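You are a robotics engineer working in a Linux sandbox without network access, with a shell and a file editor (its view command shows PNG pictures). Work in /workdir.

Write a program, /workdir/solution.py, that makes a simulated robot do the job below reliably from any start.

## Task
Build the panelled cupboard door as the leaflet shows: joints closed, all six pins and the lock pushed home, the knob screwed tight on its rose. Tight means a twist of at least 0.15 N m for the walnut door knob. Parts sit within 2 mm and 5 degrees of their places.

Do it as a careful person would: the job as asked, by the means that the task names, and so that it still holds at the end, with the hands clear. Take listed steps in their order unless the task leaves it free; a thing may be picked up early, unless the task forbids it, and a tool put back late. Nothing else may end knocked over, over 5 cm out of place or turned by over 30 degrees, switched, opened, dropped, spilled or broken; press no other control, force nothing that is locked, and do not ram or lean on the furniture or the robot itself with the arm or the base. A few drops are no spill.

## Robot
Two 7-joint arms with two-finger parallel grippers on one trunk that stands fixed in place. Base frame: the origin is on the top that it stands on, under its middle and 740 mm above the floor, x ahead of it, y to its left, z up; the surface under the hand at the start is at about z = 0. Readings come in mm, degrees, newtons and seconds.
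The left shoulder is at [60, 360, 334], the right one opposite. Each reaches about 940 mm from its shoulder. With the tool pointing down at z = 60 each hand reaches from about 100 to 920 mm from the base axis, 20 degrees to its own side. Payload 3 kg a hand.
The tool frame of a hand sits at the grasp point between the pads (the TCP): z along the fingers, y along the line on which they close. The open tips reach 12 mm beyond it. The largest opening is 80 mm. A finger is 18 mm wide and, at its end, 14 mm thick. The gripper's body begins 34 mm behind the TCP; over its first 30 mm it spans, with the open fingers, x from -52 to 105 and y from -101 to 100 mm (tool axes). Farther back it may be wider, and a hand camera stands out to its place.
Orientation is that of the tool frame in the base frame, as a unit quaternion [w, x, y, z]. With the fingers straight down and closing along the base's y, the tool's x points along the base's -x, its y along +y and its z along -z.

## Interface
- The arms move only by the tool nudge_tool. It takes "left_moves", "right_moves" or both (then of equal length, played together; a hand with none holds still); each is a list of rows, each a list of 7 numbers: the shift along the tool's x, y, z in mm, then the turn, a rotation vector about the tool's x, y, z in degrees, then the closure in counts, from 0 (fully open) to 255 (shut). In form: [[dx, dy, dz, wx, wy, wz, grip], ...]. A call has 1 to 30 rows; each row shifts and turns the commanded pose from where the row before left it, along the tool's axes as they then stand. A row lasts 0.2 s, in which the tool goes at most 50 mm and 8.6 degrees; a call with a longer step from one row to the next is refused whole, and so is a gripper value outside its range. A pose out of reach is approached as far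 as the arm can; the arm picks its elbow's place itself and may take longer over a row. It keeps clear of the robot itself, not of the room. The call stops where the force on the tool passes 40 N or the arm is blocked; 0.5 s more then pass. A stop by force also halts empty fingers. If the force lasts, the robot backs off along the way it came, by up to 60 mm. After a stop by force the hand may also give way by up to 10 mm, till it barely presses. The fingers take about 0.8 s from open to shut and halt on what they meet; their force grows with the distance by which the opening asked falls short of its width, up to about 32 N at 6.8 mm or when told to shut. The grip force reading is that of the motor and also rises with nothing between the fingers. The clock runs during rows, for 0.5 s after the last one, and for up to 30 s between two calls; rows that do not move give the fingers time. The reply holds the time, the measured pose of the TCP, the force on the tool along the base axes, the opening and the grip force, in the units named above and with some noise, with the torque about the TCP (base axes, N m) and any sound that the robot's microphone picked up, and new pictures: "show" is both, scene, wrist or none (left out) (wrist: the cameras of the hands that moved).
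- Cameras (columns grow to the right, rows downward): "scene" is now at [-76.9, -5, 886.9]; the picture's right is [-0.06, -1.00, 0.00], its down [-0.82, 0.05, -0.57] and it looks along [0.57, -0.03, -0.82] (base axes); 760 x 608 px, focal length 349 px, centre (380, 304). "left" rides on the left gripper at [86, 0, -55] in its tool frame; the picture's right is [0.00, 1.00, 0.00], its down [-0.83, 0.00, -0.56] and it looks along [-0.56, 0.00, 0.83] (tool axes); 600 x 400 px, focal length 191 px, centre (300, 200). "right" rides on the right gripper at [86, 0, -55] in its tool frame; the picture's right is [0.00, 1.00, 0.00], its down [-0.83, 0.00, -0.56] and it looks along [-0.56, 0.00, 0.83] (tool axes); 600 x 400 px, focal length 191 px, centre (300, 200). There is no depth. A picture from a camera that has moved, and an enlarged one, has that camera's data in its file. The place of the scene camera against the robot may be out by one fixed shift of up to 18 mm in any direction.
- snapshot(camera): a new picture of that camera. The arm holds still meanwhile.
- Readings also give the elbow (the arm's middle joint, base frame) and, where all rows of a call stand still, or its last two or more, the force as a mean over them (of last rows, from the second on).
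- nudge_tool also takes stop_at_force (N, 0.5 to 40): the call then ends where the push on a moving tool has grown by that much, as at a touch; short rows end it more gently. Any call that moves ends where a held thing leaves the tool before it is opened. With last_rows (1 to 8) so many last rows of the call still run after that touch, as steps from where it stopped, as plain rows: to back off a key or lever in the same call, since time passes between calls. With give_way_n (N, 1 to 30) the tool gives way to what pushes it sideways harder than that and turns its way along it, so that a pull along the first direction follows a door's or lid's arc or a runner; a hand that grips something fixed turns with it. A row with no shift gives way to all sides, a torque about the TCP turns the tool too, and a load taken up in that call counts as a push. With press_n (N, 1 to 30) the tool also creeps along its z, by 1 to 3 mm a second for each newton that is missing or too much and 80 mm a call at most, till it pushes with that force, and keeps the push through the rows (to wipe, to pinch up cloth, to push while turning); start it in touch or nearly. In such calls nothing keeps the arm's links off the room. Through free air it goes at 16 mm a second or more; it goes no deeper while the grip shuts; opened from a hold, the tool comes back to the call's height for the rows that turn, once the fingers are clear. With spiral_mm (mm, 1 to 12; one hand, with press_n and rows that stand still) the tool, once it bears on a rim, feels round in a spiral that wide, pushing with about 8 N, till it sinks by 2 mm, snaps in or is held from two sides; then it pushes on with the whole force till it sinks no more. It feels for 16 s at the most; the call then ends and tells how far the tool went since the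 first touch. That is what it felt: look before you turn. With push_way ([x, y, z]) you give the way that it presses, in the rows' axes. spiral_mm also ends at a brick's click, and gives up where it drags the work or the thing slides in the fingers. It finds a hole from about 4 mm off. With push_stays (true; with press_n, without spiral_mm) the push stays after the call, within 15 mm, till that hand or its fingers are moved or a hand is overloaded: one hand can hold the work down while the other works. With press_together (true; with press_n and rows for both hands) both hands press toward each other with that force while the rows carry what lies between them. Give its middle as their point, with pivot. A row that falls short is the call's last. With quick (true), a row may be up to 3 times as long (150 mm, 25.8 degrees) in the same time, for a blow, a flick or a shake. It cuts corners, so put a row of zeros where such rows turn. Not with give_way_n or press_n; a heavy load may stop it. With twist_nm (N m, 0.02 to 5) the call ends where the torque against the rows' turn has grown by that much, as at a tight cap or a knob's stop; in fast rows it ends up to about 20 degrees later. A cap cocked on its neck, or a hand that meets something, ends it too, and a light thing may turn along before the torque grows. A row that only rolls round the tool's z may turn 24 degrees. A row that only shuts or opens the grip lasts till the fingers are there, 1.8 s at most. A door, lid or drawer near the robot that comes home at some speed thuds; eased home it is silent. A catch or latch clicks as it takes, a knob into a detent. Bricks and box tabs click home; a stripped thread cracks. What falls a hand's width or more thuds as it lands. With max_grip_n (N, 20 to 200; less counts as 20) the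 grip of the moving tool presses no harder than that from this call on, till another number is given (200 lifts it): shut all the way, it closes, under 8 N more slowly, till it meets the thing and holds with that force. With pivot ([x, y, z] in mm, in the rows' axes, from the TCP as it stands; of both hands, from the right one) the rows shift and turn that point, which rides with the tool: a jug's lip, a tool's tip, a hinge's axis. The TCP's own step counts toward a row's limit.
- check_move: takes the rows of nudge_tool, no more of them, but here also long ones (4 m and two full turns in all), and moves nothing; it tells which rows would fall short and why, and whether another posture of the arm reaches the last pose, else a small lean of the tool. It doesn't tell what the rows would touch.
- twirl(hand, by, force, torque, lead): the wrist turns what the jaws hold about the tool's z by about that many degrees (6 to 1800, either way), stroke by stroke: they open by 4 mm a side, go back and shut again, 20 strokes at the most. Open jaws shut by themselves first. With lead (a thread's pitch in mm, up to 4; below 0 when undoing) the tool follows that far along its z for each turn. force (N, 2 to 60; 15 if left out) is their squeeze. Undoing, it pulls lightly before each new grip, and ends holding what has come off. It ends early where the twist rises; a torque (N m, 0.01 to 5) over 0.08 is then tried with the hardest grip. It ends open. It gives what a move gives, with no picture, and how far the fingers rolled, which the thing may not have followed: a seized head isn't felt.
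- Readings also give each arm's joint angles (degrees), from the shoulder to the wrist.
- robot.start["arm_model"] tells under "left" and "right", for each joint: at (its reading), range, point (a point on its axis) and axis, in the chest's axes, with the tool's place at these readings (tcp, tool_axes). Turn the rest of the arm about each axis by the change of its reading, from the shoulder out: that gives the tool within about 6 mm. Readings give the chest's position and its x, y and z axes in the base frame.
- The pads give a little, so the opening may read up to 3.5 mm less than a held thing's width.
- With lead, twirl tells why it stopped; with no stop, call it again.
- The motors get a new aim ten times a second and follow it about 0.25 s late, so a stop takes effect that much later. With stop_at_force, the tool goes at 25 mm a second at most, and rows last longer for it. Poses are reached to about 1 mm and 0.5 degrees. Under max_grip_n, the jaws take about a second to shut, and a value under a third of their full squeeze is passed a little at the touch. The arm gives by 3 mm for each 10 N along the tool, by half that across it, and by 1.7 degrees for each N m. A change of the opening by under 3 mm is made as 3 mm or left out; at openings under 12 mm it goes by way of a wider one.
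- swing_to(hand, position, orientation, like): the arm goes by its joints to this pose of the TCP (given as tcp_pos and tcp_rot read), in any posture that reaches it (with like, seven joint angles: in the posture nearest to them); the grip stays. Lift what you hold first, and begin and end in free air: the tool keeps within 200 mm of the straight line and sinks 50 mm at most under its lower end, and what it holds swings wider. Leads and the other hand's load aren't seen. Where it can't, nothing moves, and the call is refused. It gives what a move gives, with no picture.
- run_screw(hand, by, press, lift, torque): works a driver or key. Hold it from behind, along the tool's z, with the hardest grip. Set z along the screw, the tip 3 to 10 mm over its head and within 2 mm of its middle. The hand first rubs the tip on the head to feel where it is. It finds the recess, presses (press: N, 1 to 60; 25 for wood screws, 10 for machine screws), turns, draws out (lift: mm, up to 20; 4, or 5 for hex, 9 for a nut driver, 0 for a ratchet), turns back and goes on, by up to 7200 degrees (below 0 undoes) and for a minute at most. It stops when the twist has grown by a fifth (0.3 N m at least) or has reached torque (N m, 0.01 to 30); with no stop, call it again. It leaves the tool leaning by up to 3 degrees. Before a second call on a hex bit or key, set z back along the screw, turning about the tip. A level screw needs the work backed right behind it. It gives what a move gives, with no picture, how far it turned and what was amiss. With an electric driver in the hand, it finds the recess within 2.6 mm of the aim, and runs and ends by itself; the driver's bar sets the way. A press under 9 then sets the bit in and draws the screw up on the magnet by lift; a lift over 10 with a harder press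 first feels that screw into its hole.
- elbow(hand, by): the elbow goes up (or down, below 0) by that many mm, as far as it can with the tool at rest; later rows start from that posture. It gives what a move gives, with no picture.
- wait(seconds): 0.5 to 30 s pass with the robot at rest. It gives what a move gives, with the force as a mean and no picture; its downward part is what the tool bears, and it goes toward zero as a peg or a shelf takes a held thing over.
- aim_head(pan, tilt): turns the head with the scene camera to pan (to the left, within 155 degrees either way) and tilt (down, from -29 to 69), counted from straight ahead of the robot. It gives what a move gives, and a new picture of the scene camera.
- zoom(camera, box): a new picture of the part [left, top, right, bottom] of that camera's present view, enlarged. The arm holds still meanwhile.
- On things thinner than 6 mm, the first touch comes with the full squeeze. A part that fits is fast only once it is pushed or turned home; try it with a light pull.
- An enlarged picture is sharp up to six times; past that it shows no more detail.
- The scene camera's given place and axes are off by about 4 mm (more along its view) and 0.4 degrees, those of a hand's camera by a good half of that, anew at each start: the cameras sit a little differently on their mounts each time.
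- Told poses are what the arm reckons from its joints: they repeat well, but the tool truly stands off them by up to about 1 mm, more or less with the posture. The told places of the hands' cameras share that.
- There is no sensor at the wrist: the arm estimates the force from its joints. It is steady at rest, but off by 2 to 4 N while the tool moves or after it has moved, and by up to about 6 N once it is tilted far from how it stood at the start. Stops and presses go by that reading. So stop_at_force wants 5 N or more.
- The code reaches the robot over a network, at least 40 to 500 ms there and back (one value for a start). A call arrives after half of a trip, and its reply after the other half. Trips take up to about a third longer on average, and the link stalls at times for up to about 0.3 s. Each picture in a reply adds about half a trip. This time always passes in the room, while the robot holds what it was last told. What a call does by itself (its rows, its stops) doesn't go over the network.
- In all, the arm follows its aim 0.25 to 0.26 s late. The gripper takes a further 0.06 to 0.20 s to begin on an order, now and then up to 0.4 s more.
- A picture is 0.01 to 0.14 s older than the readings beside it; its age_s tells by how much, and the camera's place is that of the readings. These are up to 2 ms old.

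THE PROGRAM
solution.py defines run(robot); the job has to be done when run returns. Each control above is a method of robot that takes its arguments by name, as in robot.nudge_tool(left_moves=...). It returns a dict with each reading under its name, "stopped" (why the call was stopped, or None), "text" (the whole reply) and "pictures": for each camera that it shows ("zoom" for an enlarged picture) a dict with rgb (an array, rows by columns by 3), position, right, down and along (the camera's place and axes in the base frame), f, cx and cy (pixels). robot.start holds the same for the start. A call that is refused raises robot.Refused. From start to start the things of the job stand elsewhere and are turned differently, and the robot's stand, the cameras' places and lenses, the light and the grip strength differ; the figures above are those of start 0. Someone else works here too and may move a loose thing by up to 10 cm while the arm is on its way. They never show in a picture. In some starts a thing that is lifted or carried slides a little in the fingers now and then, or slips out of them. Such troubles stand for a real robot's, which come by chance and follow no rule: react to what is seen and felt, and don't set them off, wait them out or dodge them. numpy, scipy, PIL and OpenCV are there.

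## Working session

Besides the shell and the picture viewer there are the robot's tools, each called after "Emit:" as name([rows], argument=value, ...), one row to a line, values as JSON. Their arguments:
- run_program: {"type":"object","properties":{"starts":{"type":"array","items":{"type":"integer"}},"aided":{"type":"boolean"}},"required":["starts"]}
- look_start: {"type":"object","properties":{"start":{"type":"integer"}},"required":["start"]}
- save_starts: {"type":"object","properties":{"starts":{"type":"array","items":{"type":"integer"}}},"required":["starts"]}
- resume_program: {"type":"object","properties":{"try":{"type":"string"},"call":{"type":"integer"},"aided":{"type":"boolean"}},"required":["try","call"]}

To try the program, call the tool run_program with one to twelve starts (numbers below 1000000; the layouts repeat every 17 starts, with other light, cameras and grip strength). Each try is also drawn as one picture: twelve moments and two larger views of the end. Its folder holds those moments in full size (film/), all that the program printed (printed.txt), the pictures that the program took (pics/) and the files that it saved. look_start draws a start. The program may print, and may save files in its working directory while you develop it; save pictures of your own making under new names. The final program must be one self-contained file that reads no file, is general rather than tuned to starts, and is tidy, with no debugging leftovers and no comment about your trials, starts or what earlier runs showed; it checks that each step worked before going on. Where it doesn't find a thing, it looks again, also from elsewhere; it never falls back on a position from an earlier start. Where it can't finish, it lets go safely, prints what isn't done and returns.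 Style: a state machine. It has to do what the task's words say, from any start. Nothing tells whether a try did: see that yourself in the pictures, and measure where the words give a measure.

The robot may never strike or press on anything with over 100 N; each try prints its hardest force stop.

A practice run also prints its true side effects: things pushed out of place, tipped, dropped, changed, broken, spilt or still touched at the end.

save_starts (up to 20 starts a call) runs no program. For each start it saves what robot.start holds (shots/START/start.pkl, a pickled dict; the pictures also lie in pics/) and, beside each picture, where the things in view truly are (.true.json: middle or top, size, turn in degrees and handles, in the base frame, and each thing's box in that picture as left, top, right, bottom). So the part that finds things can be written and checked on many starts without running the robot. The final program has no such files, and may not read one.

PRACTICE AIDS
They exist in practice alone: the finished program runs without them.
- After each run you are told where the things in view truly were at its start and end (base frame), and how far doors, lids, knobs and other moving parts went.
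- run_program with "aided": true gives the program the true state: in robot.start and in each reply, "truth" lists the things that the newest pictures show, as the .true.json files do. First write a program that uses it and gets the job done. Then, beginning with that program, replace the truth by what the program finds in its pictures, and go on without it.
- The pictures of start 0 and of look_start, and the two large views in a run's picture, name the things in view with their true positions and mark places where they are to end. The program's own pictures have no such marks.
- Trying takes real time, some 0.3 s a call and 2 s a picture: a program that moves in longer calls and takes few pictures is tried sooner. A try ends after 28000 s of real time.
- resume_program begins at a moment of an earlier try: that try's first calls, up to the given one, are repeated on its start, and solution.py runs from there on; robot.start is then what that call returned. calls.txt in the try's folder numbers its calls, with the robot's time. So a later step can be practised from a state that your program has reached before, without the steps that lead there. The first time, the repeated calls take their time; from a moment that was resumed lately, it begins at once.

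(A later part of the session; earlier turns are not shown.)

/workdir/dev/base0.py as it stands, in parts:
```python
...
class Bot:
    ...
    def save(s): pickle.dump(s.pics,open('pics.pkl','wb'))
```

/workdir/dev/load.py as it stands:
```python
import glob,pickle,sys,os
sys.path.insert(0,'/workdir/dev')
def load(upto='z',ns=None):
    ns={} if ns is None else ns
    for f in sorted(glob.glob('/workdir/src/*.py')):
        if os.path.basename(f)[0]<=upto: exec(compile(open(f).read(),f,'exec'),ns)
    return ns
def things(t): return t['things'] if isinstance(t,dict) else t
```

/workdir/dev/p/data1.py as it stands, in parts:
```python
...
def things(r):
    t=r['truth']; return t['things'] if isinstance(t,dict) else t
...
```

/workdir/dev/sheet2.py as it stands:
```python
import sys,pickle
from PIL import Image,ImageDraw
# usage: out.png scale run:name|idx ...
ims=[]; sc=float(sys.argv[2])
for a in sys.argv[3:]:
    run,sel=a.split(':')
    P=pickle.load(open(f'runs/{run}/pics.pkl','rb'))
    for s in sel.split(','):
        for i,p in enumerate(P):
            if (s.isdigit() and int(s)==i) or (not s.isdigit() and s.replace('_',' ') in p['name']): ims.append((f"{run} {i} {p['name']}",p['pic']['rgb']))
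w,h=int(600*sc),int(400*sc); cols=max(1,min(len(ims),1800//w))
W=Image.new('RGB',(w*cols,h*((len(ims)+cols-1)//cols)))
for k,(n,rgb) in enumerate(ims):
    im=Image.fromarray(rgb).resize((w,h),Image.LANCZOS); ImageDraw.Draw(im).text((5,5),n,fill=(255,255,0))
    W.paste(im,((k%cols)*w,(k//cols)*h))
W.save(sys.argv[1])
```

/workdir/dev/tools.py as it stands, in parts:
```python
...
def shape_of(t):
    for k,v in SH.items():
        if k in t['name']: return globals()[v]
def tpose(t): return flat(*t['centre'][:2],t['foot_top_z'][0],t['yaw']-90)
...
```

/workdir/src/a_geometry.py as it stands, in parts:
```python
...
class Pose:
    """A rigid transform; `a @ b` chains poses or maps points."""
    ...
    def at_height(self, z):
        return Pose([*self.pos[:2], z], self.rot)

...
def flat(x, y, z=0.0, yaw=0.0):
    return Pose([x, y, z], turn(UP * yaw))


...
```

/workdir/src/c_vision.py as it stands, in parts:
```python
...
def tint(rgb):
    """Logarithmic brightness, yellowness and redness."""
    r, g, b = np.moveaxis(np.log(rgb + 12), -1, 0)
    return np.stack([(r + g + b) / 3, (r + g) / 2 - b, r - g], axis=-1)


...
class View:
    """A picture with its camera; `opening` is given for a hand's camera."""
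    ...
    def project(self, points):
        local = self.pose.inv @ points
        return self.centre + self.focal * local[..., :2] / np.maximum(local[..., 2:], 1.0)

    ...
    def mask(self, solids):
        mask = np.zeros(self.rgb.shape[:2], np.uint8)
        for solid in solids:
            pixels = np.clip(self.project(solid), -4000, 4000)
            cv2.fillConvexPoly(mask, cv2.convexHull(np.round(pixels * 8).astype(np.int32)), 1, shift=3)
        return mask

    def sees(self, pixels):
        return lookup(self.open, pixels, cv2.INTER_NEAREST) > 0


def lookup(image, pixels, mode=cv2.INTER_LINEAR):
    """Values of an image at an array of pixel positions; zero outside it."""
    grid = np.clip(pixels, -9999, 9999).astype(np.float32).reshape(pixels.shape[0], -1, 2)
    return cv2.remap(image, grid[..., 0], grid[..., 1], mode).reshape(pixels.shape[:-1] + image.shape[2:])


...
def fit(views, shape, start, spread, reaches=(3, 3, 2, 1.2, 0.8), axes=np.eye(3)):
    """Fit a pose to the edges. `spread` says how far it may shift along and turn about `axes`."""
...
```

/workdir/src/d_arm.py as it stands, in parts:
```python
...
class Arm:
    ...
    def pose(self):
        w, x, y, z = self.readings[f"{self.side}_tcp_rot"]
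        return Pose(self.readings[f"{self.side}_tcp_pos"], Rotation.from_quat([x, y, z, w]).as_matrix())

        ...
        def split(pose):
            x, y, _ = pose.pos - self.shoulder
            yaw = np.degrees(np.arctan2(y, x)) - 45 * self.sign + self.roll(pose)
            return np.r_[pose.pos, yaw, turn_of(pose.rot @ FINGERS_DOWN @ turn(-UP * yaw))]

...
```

Emit:
run_program(starts=[11,6,7,2,12,10], aided=true)

```text
start 11: the program ran to its end; ended at 114 s after 73 calls; force stops 0; side effects: none; picture: runs/017_start11/film.png
truly, at the start (base frame, mm): top door rail middle [480.0, -317.0, 19.0], turned -87.0 degrees; narrow door rail middle [501.0, -243.0, 19.0], turned 71.0 degrees; wide door rail middle [480.0, -494.0, 17.0], turned 72.0 degrees; raised walnut panel middle [481.0, 124.0, 19.0], turned 84.0 degrees; raised walnut panel middle [424.0, 264.0, 19.0], turned -152.0 degrees; closing stile middle [641.0, -42.0, 25.0], turned -121.0 degrees; red joint pin middle [562.0, 125.0, 29.0], turned 90.0 degrees; red joint pin middle [562.0, 167.0, 29.0], turned 90.0 degrees; red joint pin middle [562.0, 209.0, 29.0], turned 90.0 degrees; red joint pin middle [604.0, 125.0, 29.0], turned 90.0 degrees; red joint pin middle [604.0, 167.0, 29.0], turned 90.0 degrees; red joint pin middle [604.0, 209.0, 29.0], turned 90.0 degrees; brass lock barrel middle [714.0, 317.0, 23.0], turned 164.0 degrees; brass knob rose middle [672.0, 145.0, 21.0], turned 90.0 degrees; walnut door knob middle [706.0, 244.0, 24.0], turned 54.0 degrees; cupboard door kit board middle [550.0, -55.0, 12.0], turned 90.0 degrees
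truly, at the end (base frame, mm): top door rail middle [480.0, -317.0, 19.0], turned -87.0 degrees; narrow door rail middle [501.0, -243.0, 19.0], turned 71.0 degrees; wide door rail middle [480.0, -494.0, 17.0], turned 72.0 degrees; raised walnut panel middle [481.0, 124.0, 19.0], turned 84.0 degrees; raised walnut panel middle [424.0, 264.0, 19.0], turned -152.0 degrees; closing stile middle [641.0, -42.0, 25.0], turned -121.0 degrees; red joint pin middle [562.0, 125.0, 29.0], turned 90.0 degrees; red joint pin middle [562.0, 167.0, 29.0], turned 90.0 degrees; red joint pin middle [562.0, 209.0, 29.0], turned 90.0 degrees; red joint pin middle [604.0, 125.0, 29.0], turned 90.0 degrees; red joint pin middle [604.0, 167.0, 29.0], turned 90.0 degrees; red joint pin middle [604.0, 209.0, 29.0], turned 90.0 degrees; brass lock barrel middle [714.0, 317.0, 23.0], turned 164.0 degrees; brass knob rose middle [672.0, 145.0, 21.0], turned 90.0 degrees; walnut door knob middle [706.0, 244.0, 24.0], turned 54.0 degrees

start 6: the program ran to its end; ended at 91 s after 73 calls; force stops 0; side effects: none; picture: runs/017_start6/film.png
truly, at the start (base frame, mm): top door rail middle [480.0, -217.0, 19.0], turned -87.0 degrees; narrow door rail middle [480.0, -140.0, 19.0], turned 88.0 degrees; wide door rail middle [450.0, -311.0, 19.0], turned -97.0 degrees; raised walnut panel middle [457.0, 225.0, 19.0], turned 0.0 degrees; raised walnut panel middle [431.0, 351.0, 19.0], turned -37.0 degrees; closing stile middle [618.0, -142.0, 25.0], turned 79.0 degrees; red joint pin middle [562.0, 225.0, 29.0], turned 90.0 degrees; red joint pin middle [562.0, 267.0, 29.0], turned 90.0 degrees; red joint pin middle [562.0, 309.0, 29.0], turned 90.0 degrees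; red joint pin middle [604.0, 225.0, 29.0], turned 90.0 degrees; red joint pin middle [604.0, 267.0, 29.0], turned 90.0 degrees; red joint pin middle [604.0, 309.0, 29.0], turned 90.0 degrees; brass lock barrel middle [639.0, 76.0, 23.0], turned 80.0 degrees; brass knob rose middle [672.0, 245.0, 21.0], turned 90.0 degrees; walnut door knob middle [668.0, 170.0, 24.0], turned 147.0 degrees; hanging stile middle [439.0, 45.0, 19.0], turned 90.0 degrees
truly, at the end (base frame, mm): top door rail middle [480.0, -217.0, 19.0], turned -87.0 degrees; narrow door rail middle [480.0, -140.0, 19.0], turned 88.0 degrees; wide door rail middle [450.0, -311.0, 19.0], turned -97.0 degrees; raised walnut panel middle [457.0, 225.0, 19.0], turned 0.0 degrees; raised walnut panel middle [431.0, 351.0, 19.0], turned -37.0 degrees; closing stile middle [618.0, -142.0, 25.0], turned 79.0 degrees; red joint pin middle [562.0, 225.0, 29.0], turned 90.0 degrees; red joint pin middle [562.0, 267.0, 29.0], turned 90.0 degrees; red joint pin middle [562.0, 309.0, 29.0], turned 90.0 degrees; red joint pin middle [604.0, 225.0, 29.0], turned 90.0 degrees; red joint pin middle [604.0, 267.0, 29.0], turned 90.0 degrees; red joint pin middle [604.0, 309.0, 29.0], turned 90.0 degrees; brass lock barrel middle [639.0, 76.0, 23.0], turned 80.0 degrees; brass knob rose middle [672.0, 245.0, 21.0], turned 90.0 degrees; walnut door knob middle [668.0, 170.0, 24.0], turned 147.0 degrees

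start 7: the program ran to its end; ended at 108 s after 73 calls; force stops 0; side effects: none; picture: runs/017_start7/film.png
truly, at the start (base frame, mm): top door rail middle [591.0, -360.0, 19.0], turned 94.0 degrees; narrow door rail middle [455.0, -247.0, 19.0], turned -174.0 degrees; wide door rail middle [447.0, -450.0, 19.0], turned 68.0 degrees; raised walnut panel middle [476.0, 152.0, 19.0], turned 106.0 degrees; raised walnut panel middle [458.0, 250.0, 19.0], turned 86.0 degrees; closing stile middle [660.0, -213.0, 25.0], turned 131.0 degrees; red joint pin middle [562.0, 125.0, 29.0], turned 90.0 degrees; red joint pin middle [562.0, 167.0, 29.0], turned 90.0 degrees; red joint pin middle [562.0, 209.0, 29.0], turned 90.0 degrees; red joint pin middle [604.0, 125.0, 29.0], turned 90.0 degrees; red joint pin middle [604.0, 167.0, 29.0], turned 90.0 degrees; red joint pin middle [604.0, 209.0, 29.0], turned 90.0 degrees; brass lock barrel middle [516.0, 327.0, 23.0], turned 145.0 degrees; brass knob rose middle [672.0, 145.0, 21.0], turned 90.0 degrees; walnut door knob middle [567.0, 270.0, 24.0], turned 29.0 degrees; cupboard door kit board middle [550.0, -55.0, 12.0], turned 90.0 degrees
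truly, at the end (base frame, mm): top door rail middle [591.0, -360.0, 19.0], turned 94.0 degrees; narrow door rail middle [455.0, -247.0, 19.0], turned -174.0 degrees; wide door rail middle [447.0, -450.0, 19.0], turned 68.0 degrees; raised walnut panel middle [476.0, 152.0, 19.0], turned 106.0 degrees; raised walnut panel middle [458.0, 250.0, 19.0], turned 86.0 degrees; closing stile middle [660.0, -213.0, 25.0], turned 131.0 degrees; red joint pin middle [562.0, 125.0, 29.0], turned 90.0 degrees; red joint pin middle [562.0, 167.0, 29.0], turned 90.0 degrees; red joint pin middle [562.0, 209.0, 29.0], turned 90.0 degrees; red joint pin middle [604.0, 125.0, 29.0], turned 90.0 degrees; red joint pin middle [604.0, 167.0, 29.0], turned 90.0 degrees; red joint pin middle [604.0, 209.0, 29.0], turned 90.0 degrees; brass lock barrel middle [516.0, 327.0, 23.0], turned 145.0 degrees; brass knob rose middle [672.0, 145.0, 21.0], turned 90.0 degrees; walnut door knob middle [567.0, 270.0, 24.0], turned 29.0 degrees

start 2: the program ran to its end; ended at 87 s after 71 calls; force stops 0; side effects: none; picture: runs/017_start2/film.png
truly, at the start (base frame, mm): top door rail middle [430.0, -267.0, 19.0], turned -87.0 degrees; narrow door rail middle [430.0, -190.0, 19.0], turned 88.0 degrees; wide door rail middle [351.0, -399.0, 19.0], turned 31.0 degrees; raised walnut panel middle [431.0, 198.0, 19.0], turned 64.0 degrees; raised walnut panel middle [365.0, 308.0, 19.0], turned -80.0 degrees; closing stile middle [578.0, -346.0, 25.0], turned 106.0 degrees; red joint pin middle [512.0, 175.0, 29.0], turned 90.0 degrees; red joint pin middle [512.0, 217.0, 29.0], turned 90.0 degrees; red joint pin middle [512.0, 259.0, 29.0], turned 90.0 degrees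; red joint pin middle [554.0, 175.0, 29.0], turned 90.0 degrees; red joint pin middle [554.0, 217.0, 29.0], turned 90.0 degrees; red joint pin middle [554.0, 259.0, 29.0], turned 90.0 degrees; brass lock barrel middle [566.0, 312.0, 23.0], turned 3.0 degrees; brass knob rose middle [622.0, 195.0, 21.0], turned 90.0 degrees; walnut door knob middle [509.0, 413.0, 24.0], turned -90.0 degrees; cupboard door kit board middle [500.0, -5.0, 12.0], turned 90.0 degrees
truly, at the end (base frame, mm): top door rail middle [430.0, -267.0, 19.0], turned -87.0 degrees; narrow door rail middle [430.0, -190.0, 19.0], turned 88.0 degrees; wide door rail middle [351.0, -399.0, 19.0], turned 31.0 degrees; raised walnut panel middle [431.0, 198.0, 19.0], turned 64.0 degrees; raised walnut panel middle [365.0, 308.0, 19.0], turned -80.0 degrees; closing stile middle [578.0, -346.0, 25.0], turned 106.0 degrees; red joint pin middle [512.0, 175.0, 29.0], turned 90.0 degrees; red joint pin middle [512.0, 217.0, 29.0], turned 90.0 degrees; red joint pin middle [512.0, 259.0, 29.0], turned 90.0 degrees; red joint pin middle [554.0, 175.0, 29.0], turned 90.0 degrees; red joint pin middle [554.0, 217.0, 29.0], turned 90.0 degrees; red joint pin middle [554.0, 259.0, 29.0], turned 90.0 degrees; brass lock barrel middle [566.0, 312.0, 23.0], turned 3.0 degrees; brass knob rose middle [622.0, 195.0, 21.0], turned 90.0 degrees; walnut door knob middle [509.0, 413.0, 24.0], turned -90.0 degrees
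    wide door rail right hand would fall short: row 4 (row 4: joint 4 at its end (1 is at the shoulder); short by 46.0 mm and 0.0 degrees; another posture of the arm reaches the last pose)
    wide door rail right hand would fall short: row 2 (row 2: joint 4 at its end (1 is at the shoulder); short by 45.0 mm and 0.0 degrees; another posture of the arm reaches the last pose)
    wide door rail hover right hand would fall short: row 1 (row 1: the arm would meet the robot's body; short by 113.0 mm and 0.0 degrees; no clear posture reaches the last pose from here; it does with the tool turned by [8.0, -13.0, 0.0] degrees about the base axes)

start 12: the program ran to its end; ended at 124 s after 73 calls; force stops 0; side effects: none; picture: runs/017_start12/film.png
truly, at the start (base frame, mm): top door rail middle [423.0, -379.0, 19.0], turned 92.0 degrees; narrow door rail middle [480.0, -290.0, 19.0], turned 88.0 degrees; wide door rail middle [445.0, -535.0, 19.0], turned 13.0 degrees; raised walnut panel middle [462.0, 120.0, 19.0], turned -85.0 degrees; raised walnut panel middle [458.0, 200.0, 19.0], turned 86.0 degrees; closing stile middle [630.0, -174.0, 25.0], turned -168.0 degrees; red joint pin middle [562.0, 75.0, 29.0], turned 90.0 degrees; red joint pin middle [562.0, 117.0, 29.0], turned 90.0 degrees; red joint pin middle [562.0, 159.0, 29.0], turned 90.0 degrees; red joint pin middle [604.0, 75.0, 29.0], turned 90.0 degrees; red joint pin middle [604.0, 117.0, 29.0], turned 90.0 degrees; red joint pin middle [604.0, 159.0, 29.0], turned 90.0 degrees; brass lock barrel middle [600.0, 298.0, 23.0], turned -6.0 degrees; brass knob rose middle [672.0, 95.0, 21.0], turned 90.0 degrees; walnut door knob middle [662.0, 148.0, 24.0], turned 117.0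 degrees; cupboard door kit board middle [550.0, -105.0, 12.0], turned 90.0 degrees
truly, at the end (base frame, mm): top door rail middle [423.0, -379.0, 19.0], turned 92.0 degrees; narrow door rail middle [480.0, -290.0, 19.0], turned 88.0 degrees; wide door rail middle [445.0, -535.0, 19.0], turned 13.0 degrees; raised walnut panel middle [462.0, 120.0, 19.0], turned -85.0 degrees; raised walnut panel middle [458.0, 200.0, 19.0], turned 86.0 degrees; closing stile middle [630.0, -174.0, 25.0], turned -168.0 degrees; red joint pin middle [562.0, 75.0, 29.0], turned 90.0 degrees; red joint pin middle [562.0, 117.0, 29.0], turned 90.0 degrees; red joint pin middle [562.0, 159.0, 29.0], turned 90.0 degrees; red joint pin middle [604.0, 75.0, 29.0], turned 90.0 degrees; red joint pin middle [604.0, 117.0, 29.0], turned 90.0 degrees; red joint pin middle [604.0, 159.0, 29.0], turned 90.0 degrees; brass lock barrel middle [600.0, 298.0, 23.0], turned -6.0 degrees; brass knob rose middle [672.0, 95.0, 21.0], turned 90.0 degrees; walnut door knob middle [662.0, 148.0, 24.0], turned 117.0 degrees

start 10: the program ran to its end; ended at 97 s after 73 calls; force stops 0; side effects: none; picture: runs/017_start10/film.png
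truly, at the start (base frame, mm): top door rail middle [430.0, -417.0, 19.0], turned -87.0 degrees; narrow door rail middle [430.0, -340.0, 19.0], turned 88.0 degrees; wide door rail middle [413.0, -527.0, 19.0], turned 109.0 degrees; raised walnut panel middle [408.0, 45.0, 19.0], turned 93.0 degrees; raised walnut panel middle [369.0, 150.0, 19.0], turned -125.0 degrees; closing stile middle [578.0, -280.0, 25.0], turned 94.0 degrees; red joint pin middle [512.0, 25.0, 29.0], turned 90.0 degrees; red joint pin middle [512.0, 67.0, 29.0], turned 90.0 degrees; red joint pin middle [512.0, 109.0, 29.0], turned 90.0 degrees; red joint pin middle [554.0, 25.0, 29.0], turned 90.0 degrees; red joint pin middle [554.0, 67.0, 29.0], turned 90.0 degrees; red joint pin middle [554.0, 109.0, 29.0], turned 90.0 degrees; brass lock barrel middle [463.0, 213.0, 23.0], turned 52.0 degrees; brass knob rose middle [622.0, 45.0, 21.0], turned 90.0 degrees; walnut door knob middle [521.0, 216.0, 24.0], turned -179.0 degrees; cupboard door kit board middle [500.0, -155.0, 12.0], turned 90.0 degrees
truly, at the end (base frame, mm): top door rail middle [430.0, -417.0, 19.0], turned -87.0 degrees; narrow door rail middle [430.0, -340.0, 19.0], turned 88.0 degrees; wide door rail middle [413.0, -527.0, 19.0], turned 109.0 degrees; raised walnut panel middle [408.0, 45.0, 19.0], turned 93.0 degrees; raised walnut panel middle [369.0, 150.0, 19.0], turned -125.0 degrees; closing stile middle [578.0, -280.0, 25.0], turned 94.0 degrees; red joint pin middle [512.0, 25.0, 29.0], turned 90.0 degrees; red joint pin middle [512.0, 67.0, 29.0], turned 90.0 degrees; red joint pin middle [554.0, 25.0, 29.0], turned 90.0 degrees; red joint pin middle [554.0, 67.0, 29.0], turned 90.0 degrees; red joint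 pin middle [554.0, 109.0, 29.0], turned 90.0 degrees; brass lock barrel middle [463.0, 213.0, 23.0], turned 52.0 degrees; brass knob rose middle [622.0, 45.0, 21.0], turned 90.0 degrees; walnut door knob middle [521.0, 216.0, 24.0], turned -179.0 degrees; hanging stile middle [389.0, -155.0, 19.0], turned 90.0 degrees
```

```bash
cd /workdir && python3 - <<'E'
import pickle
for r in ('017_start10','015_start9'):
    P=pickle.load(open(f'runs/{r}/pics.pkl','rb'))
    print([(i,p['name'][:14],p['hand'][0],p['pic']['rgb'].shape[:2],round(p['pic']['f'])) for i,p in enumerate(P)][:40 if r[-1]=='0' else 3])
E
python3 dev/sheet2.py tmp/s.png 1 017_start10:0,1,2 015_start9:0,1,2 017_start11:1,2 014_start15:2
```

```text
[(0, 'scene', 's', (608, 760), 291), (1, 'tile', 's', (608, 760), 1219), (2, 'tile', 's', (608, 760), 1186), (3, 'calib', 'l', (400, 600), 355), (4, 'calib', 'l', (400, 600), 283), (5, 'calib', 'l', (400, 600), 491), (6, 'calib', 'l', (400, 600), 289), (7, 'raised walnut ', 'l', (400, 600), 324), (8, 'raised walnut ', 'l', (400, 600), 328), (9, 'red joint pin ', 'l', (400, 600), 558), (10, 'red joint pin ', 'l', (400, 600), 563), (11, 'brass lock bar', 'l', (400, 600), 742), (12, 'brass lock bar', 'l', (400, 600), 663), (13, 'brass knob ros', 'l', (400, 600), 541), (14, 'brass knob ros', 'l', (400, 600), 547), (15, 'walnut door kn', 'l', (400, 600), 569), (16, 'walnut door kn', 'l', (400, 600), 569), (17, 'calib', 'r', (400, 600), 325), (18, 'calib', 'r', (400, 600), 311), (19, 'calib', 'r', (400, 600), 353), (20, 'calib', 'r', (400, 600), 412), (21, 'top door rail ', 'r', (400, 600), 326), (22, 'top door rail ', 'r', (400, 600), 410), (23, 'top door rail ', 'r', (400, 600), 405), (24, 'narrow door ra', 'r', (400, 600), 326), (25, 'wide door rail', 'r', (400,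 600), 327), (26, 'wide door rail', 'r', (400, 600), 407), (27, 'wide door rail', 'r', (400, 600), 408), (28, 'closing stile ', 'r', (400, 600), 370)]
[(0, 'scene', 's', (608, 760), 388), (1, 'tile', 's', (608, 760), 1134), (2, 'tile', 's', (608, 760), 831)]
```

View /workdir/tmp/s.png

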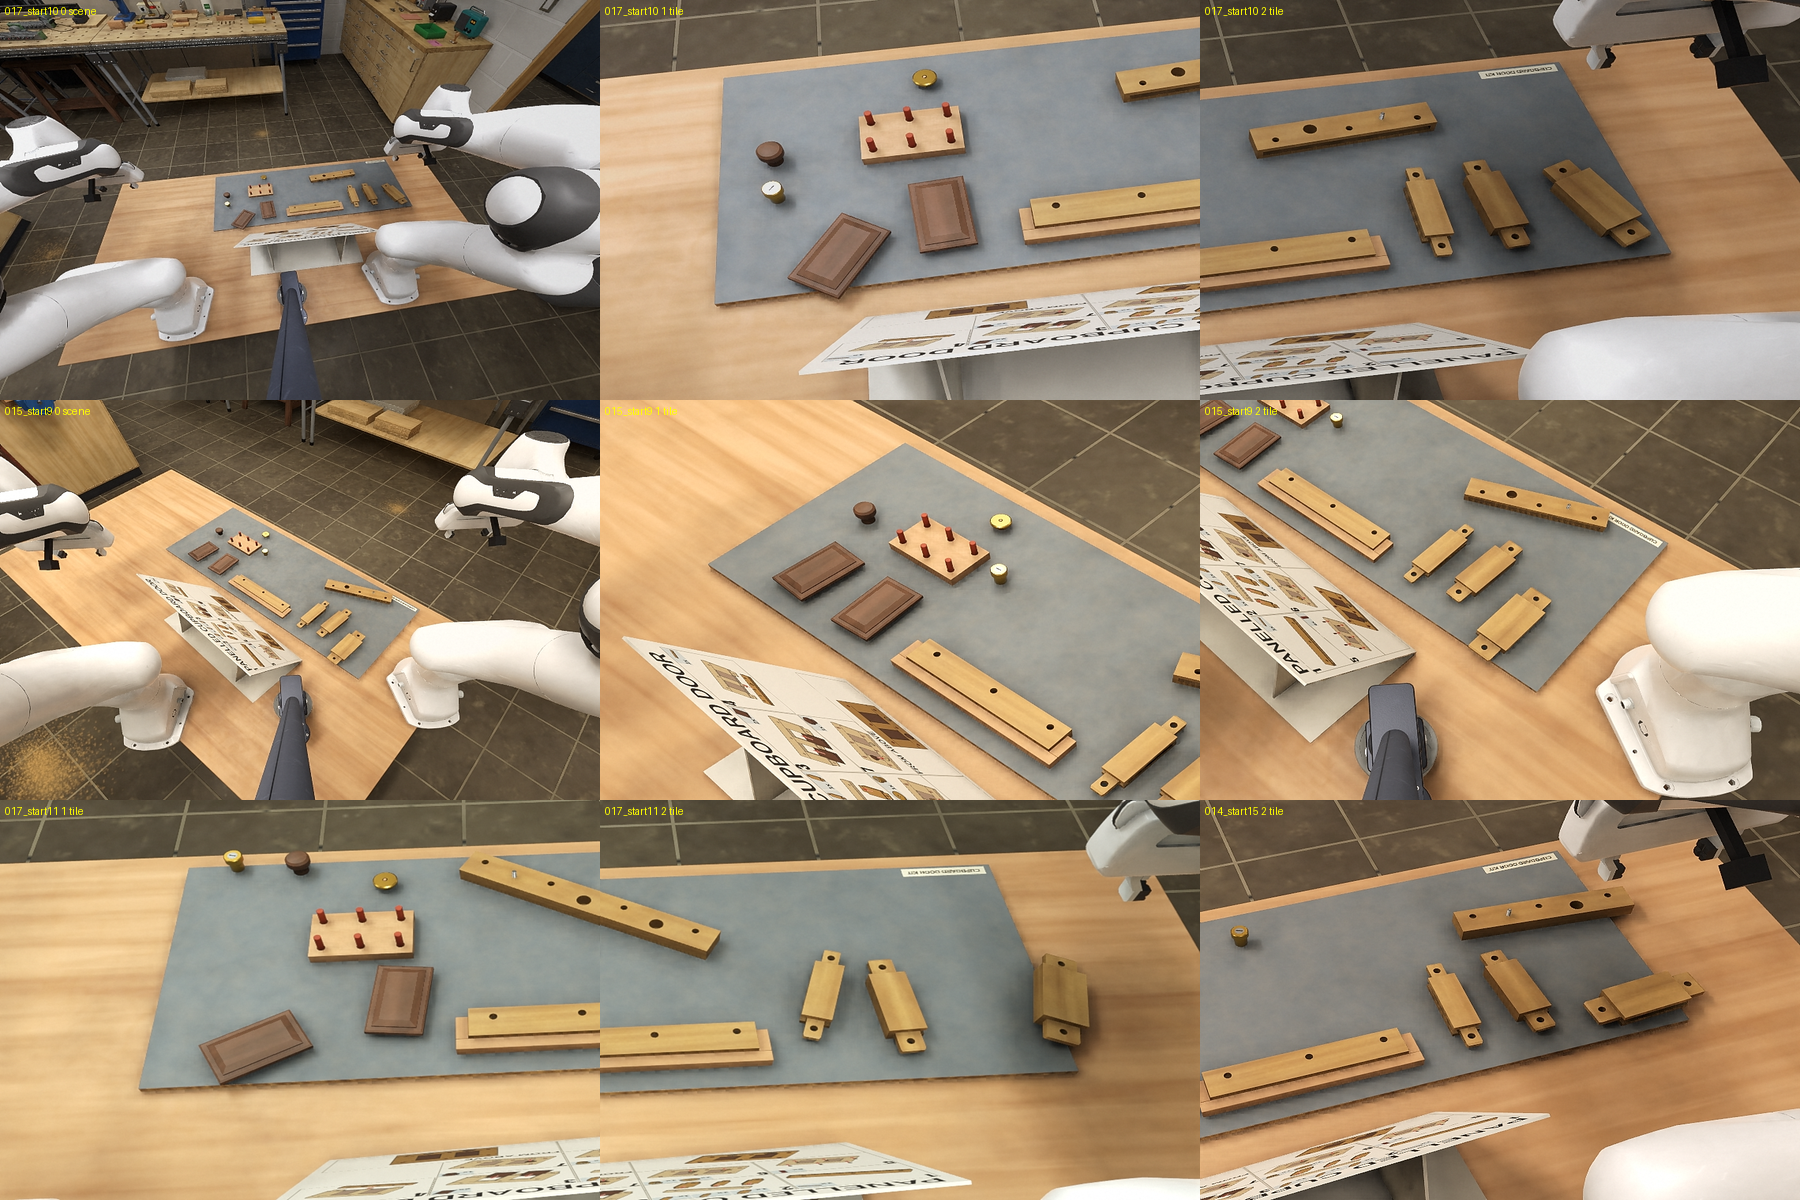

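```bash
cd /workdir && ls tmp pics | head -80; ls runs/002_start0/pics runs/003_start0/pics | head -70
```

```text
pics:

tmp:
a.png
all.png
b.png
c.png
corr.pkl
d.png
leaf0.png
leaf1.png
log.txt
s.png
runs/002_start0/pics:
000_left.json
000_left.png
000_right.json
000_right.png
000_scene.json
000_scene.png
001_scene.json
001_scene.png
002_zoom.json
002_zoom.png
003_scene.json
003_scene.png
004_zoom.json
004_zoom.png
005_zoom.json
005_zoom.png
006_zoom.json
006_zoom.png
007_zoom.json
007_zoom.png

runs/003_start0/pics:
000_left.json
000_left.png
000_right.json
000_right.png
000_scene.json
000_scene.png
002_right.json
002_right.png
004_zoom.json
004_zoom.png
005_zoom.json
005_zoom.png
006_zoom.json
006_zoom.png
007_zoom.json
007_zoom.png
008_zoom.json
008_zoom.png
009_scene.json
009_scene.png
```

View /workdir/tmp/leaf0.png

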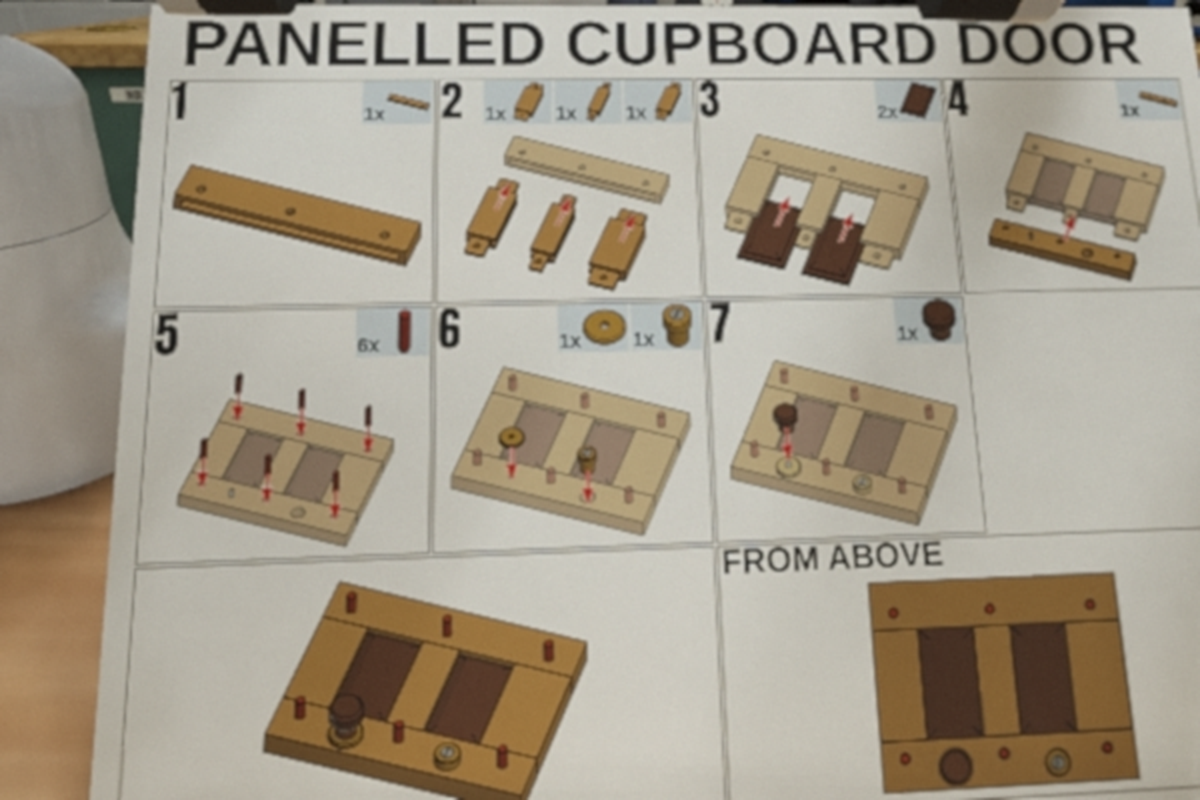

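```bash
cd /workdir && python3 - <<'E'
from PIL import Image
import pickle
ims=[Image.open(f'runs/003_start0/pics/00{i}_zoom.png').convert('RGB') for i in (4,5,6,7,8)]
P=pickle.load(open('runs/017_start10/pics.pkl','rb')); ims.append(Image.fromarray(P[11]['pic']['rgb']))
W=Image.new('RGB',(1800,800))
for k,i in enumerate(ims): W.paste(i.resize((600,400)),(k%3*600,k//3*400))
W.save('tmp/s.png')
E
grep -n "zoom\|tool(\|nudge" runs/003_start0/solution.py | cut -c1-200; tail -5 runs/003_start0/printed.txt | cut -c1-300; cat runs/003_start0/pics/008_zoom.json
```

```text
12:        robot.zoom(camera='right',box=box)
right_joint angles: [54.3, -5.7, -11.3, 130.1, -1.7, 55.4, -136.0]
right_elbow: [102.0, -330.1, 656.8]
chest position: [0.2, 0.1, 334.0]
chest axes: [[1.0, 0.0, 0.0], [0.0, 1.0, 0.0], [0.0, 0.0, 1.0]]
head pan, tilt: [-3.5, 54.9]
{"position": [515.8, -19.6, 354.5], "right": [-0.0037, -1.0, 0.0034], "down": [-0.8289, 0.0049, 0.5594], "along": [-0.5594, -0.0008, -0.8289], "f": 762.2, "cx": 0.0, "cy": -120.0, "age_s": 0.041}
```

View /workdir/tmp/s.png

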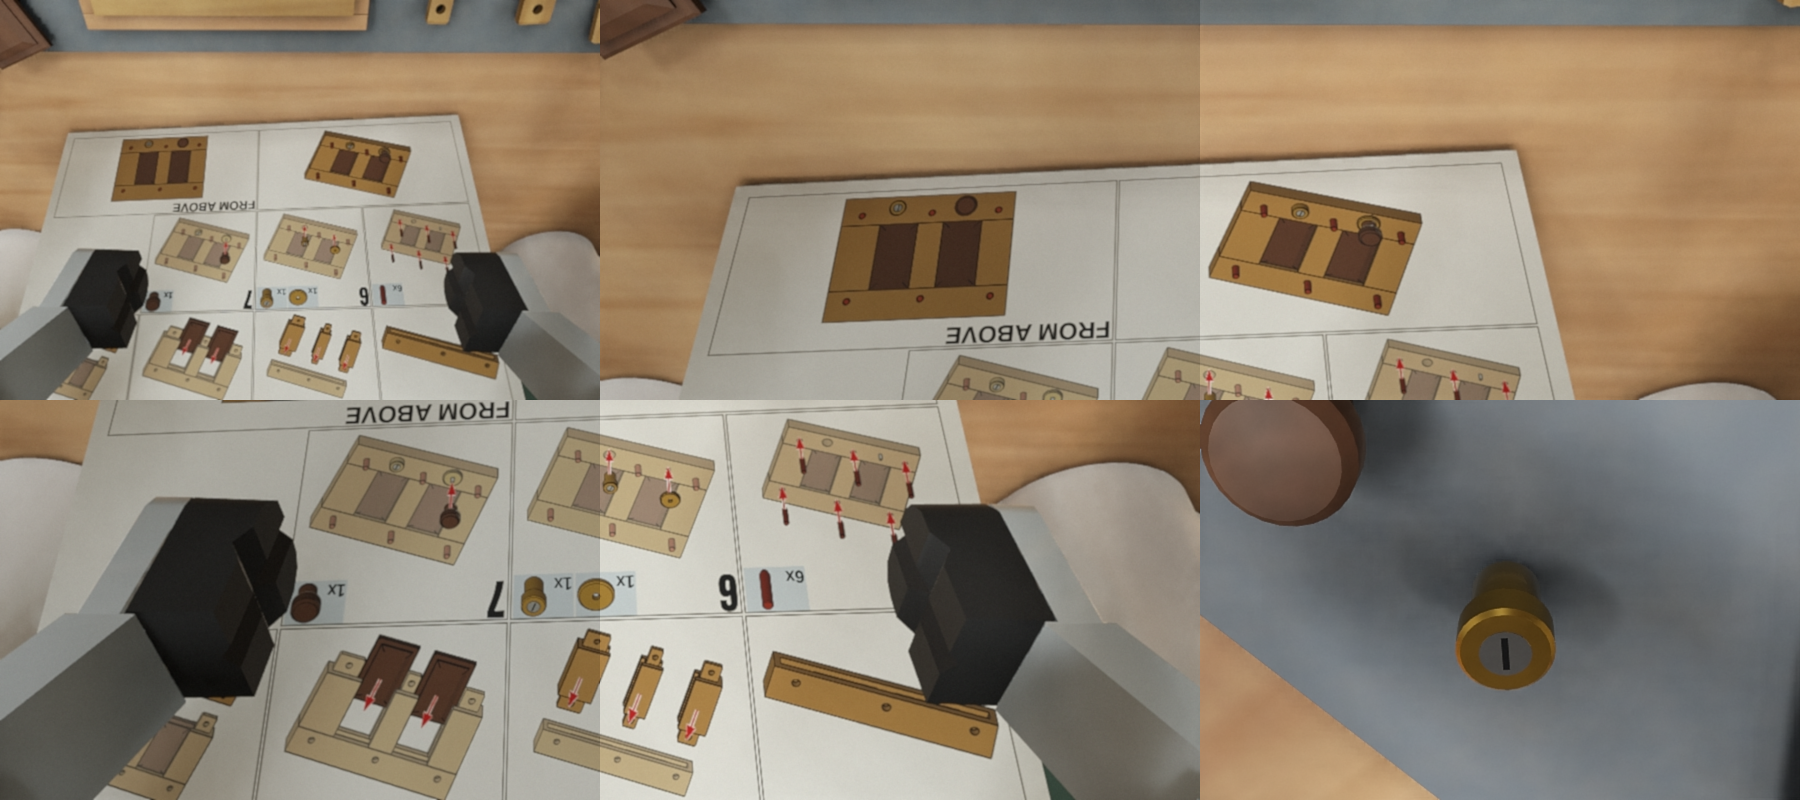

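```bash
cd /workdir && cat >> dev/tools.py <<'E'
RUNS=['014_start15','015_start9']+[f'017_start{n}' for n in(11,6,7,2,12,10)]
def pics(r): return pickle.load(open(f'/workdir/runs/{r}/pics.pkl','rb'))
def door_of(P):
    T=things(P[0]['truth']); return tpose([t for t in T if 'rose' in t['name']][0]).at_height(0)@flat(-233,-200)
E
cat > dev/t6.py <<'E'
from tools import *
np.set_printoptions(precision=2,suppress=True)
S={}
for r in RUNS:
    P=pics(r); D=door_of(P)
    g=D@np.stack([*np.meshgrid(np.arange(-50,270,20),np.arange(-420,420,20)),np.full((42,16),9)],-1).reshape(-1,3)
    cast={}
    for p in P:
        if p['name'] in('tile','calib'):
            v=View(p['pic'],Pose(),p['w']); uv=v.project(g); uv=uv[v.sees(uv)]; t=tint(lookup(v.rgb,uv)); t=t[t[:,1]<np.percentile(t[:,1],10)+.15]
            cast.setdefault(p['hand'],[]).append(np.median(t,0))
    print(r,{k:(np.mean(c,0),np.ptp(c,axis=0)) for k,c in cast.items()})
    for p in P:
        if p['name']=='scene' or 'side' in p['name']: continue
        v=View(p['pic'],Pose(),p['w']); c=np.mean(cast[p['hand']],0)
        for t in things(p['truth']):
            s=shape_of(t)
            if s is None or (p['name']!='tile' and t['name'][:12] not in p['name']): continue
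            T=tpose(t)
            if not v.sees(v.project(T@s.corners)).all(): continue
            f=fit([v],s,T,(8,8,.5,.5,.5,8),reaches=(12,8,5,4,3,2,1.5,1))
            if f.support<.7: continue
            m=cv2.erode(v.mask([f.pose@q for q in s.solids]),np.ones((3,3)))>0
            S.setdefault((t['name'].split()[-1] if s.round else s.material,p['name']=='tile'),[]).append(np.percentile(tint(v.rgb[m])-c,[20,50,80],axis=0))
for k in sorted(S):
    a=np.array(S[k]); print(k,len(a),'med',np.median(a[:,1],0),'min',a[:,1].min(0),'max',a[:,1].max(0),'p20',np.median(a[:,0],0),'p80',np.median(a[:,2],0))
E
python3 dev/t6.py
```

```text
014_start15 {'scene': (array([4.97, 0.06, 0.02], dtype=float32), array([0.08, 0.01, 0.  ], dtype=float32)), 'left': (array([4.9 , 0.05, 0.01], dtype=float32), array([0.13, 0.01, 0.01], dtype=float32)), 'right': (array([ 4.88,  0.01, -0.02], dtype=float32), array([0.14, 0.01, 0.  ], dtype=float32))}
015_start9 {'scene': (array([5.08, 0.07, 0.01], dtype=float32), array([0.07, 0.  , 0.  ], dtype=float32)), 'left': (array([4.8 , 0.08, 0.  ], dtype=float32), array([0.11, 0.  , 0.  ], dtype=float32)), 'right': (array([ 4.91,  0.04, -0.01], dtype=float32), array([0.16, 0.  , 0.  ], dtype=float32))}
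017_start11 {'scene': (array([ 5.05,  0.01, -0.05], dtype=float32), array([0.08, 0.  , 0.  ], dtype=float32)), 'left': (array([ 4.84,  0.01, -0.04], dtype=float32), array([0.23, 0.  , 0.  ], dtype=float32)), 'right': (array([ 4.75,  0.  , -0.07], dtype=float32), array([0.08, 0.  , 0.  ], dtype=float32))}
017_start6 {'scene': (array([ 5.09, -0.05, -0.06], dtype=float32), array([0.09, 0.01, 0.  ], dtype=float32)), 'left': (array([ 4.91, -0.01, -0.02], dtype=float32), array([0.09, 0.  , 0.  ], dtype=float32)), 'right': (array([ 4.71, -0.01, -0.03], dtype=float32), array([0.14, 0.01, 0.01], dtype=float32))}
017_start7 {'scene': (array([ 4.95,  0.  , -0.02], dtype=float32), array([0.11, 0.  , 0.  ], dtype=float32)), 'left': (array([ 4.83, -0.03, -0.06], dtype=float32), array([0.18, 0.  , 0.  ], dtype=float32)), 'right': (array([ 4.78, -0.04, -0.01], dtype=float32), array([0.14, 0.  , 0.  ], dtype=float32))}
017_start2 {'scene': (array([ 5.15, -0.17, -0.07], dtype=float32), array([0.09, 0.  , 0.  ], dtype=float32)), 'left': (array([ 4.93, -0.18, -0.13], dtype=float32), array([0.1 , 0.01, 0.01], dtype=float32)), 'right': (array([ 4.93, -0.18, -0.12], dtype=float32), array([0.14, 0.01, 0.01], dtype=float32))}
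017_start12 {'scene': (array([ 5.14, -0.06, -0.06], dtype=float32), array([0.13, 0.  , 0.  ], dtype=float32)), 'left': (array([ 5.02, -0.05, -0.05], dtype=float32), array([0.16, 0.  , 0.  ], dtype=float32)), 'right': (array([ 4.93, -0.06, -0.08], dtype=float32), array([0.1, 0. , 0. ], dtype=float32))}
017_start10 {'scene': (array([ 4.87, -0.03, -0.03], dtype=float32), array([0.41, 0.01, 0.  ], dtype=float32)), 'left': (array([ 4.91, -0.04, -0.04], dtype=float32), array([0.1, 0. , 0. ], dtype=float32)), 'right': (array([ 4.68, -0.06, -0.06], dtype=float32), array([0.17, 0.01, 0.  ], dtype=float32))}
('barrel', False) 15 med [-0.43  0.72  0.23] min [-0.77  0.55  0.13] max [0.34 0.81 0.27] p20 [-0.78  0.18  0.09] p80 [-0.2   0.96  0.3 ]
('barrel', True) 4 med [-0.15  0.33  0.12] min [-0.45  0.15  0.08] max [0.43 0.69 0.23] p20 [-0.82  0.17  0.07] p80 [0.41 0.77 0.25]
('knob', False) 16 med [-0.58  0.38  0.32] min [-0.74  0.35  0.29] max [-0.39  0.41  0.34] p20 [-0.87  0.34  0.29] p80 [-0.5   0.42  0.35]
('knob', True) 5 med [-0.49  0.33  0.27] min [-0.56  0.31  0.27] max [-0.25  0.36  0.29] p20 [-1.18  0.27  0.23] p80 [-0.2   0.38  0.32]
('oak', False) 22 med [-0.04  0.57  0.27] min [-0.24  0.52  0.25] max [0.09 0.63 0.3 ] p20 [-0.15  0.54  0.26] p80 [0.03 0.61 0.29]
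('oak', True) 22 med [-0.01  0.57  0.26] min [-0.38  0.53  0.23] max [0.07 0.63 0.3 ] p20 [-0.37  0.54  0.24] p80 [0.05 0.6  0.29]
('pin', False) 8 med [-0.79  0.78  0.83] min [-0.88  0.72  0.79] max [-0.74  0.82  0.86] p20 [-0.96  0.59  0.66] p80 [-0.24  0.87  0.92]
('rose', False) 14 med [-0.16  0.96  0.27] min [-0.61  0.68  0.18] max [0.36 0.99 0.33] p20 [-0.29  0.85  0.25] p80 [-0.05  0.99  0.29]
('rose', True) 4 med [-0.07  0.91  0.24] min [-0.17  0.87  0.21] max [-0.    0.93  0.26] p20 [-0.17  0.77  0.23] p80 [-0.05  0.94  0.25]
('walnut', False) 18 med [-0.35  0.36  0.31] min [-0.51  0.28  0.25] max [-0.22  0.4   0.33] p20 [-0.47  0.33  0.29] p80 [-0.28  0.4   0.34]
('walnut', True) 14 med [-0.28  0.32  0.27] min [-0.35  0.28  0.25] max [-0.08  0.35  0.29] p20 [-0.44  0.29  0.25] p80 [-0.19  0.38  0.31]
```

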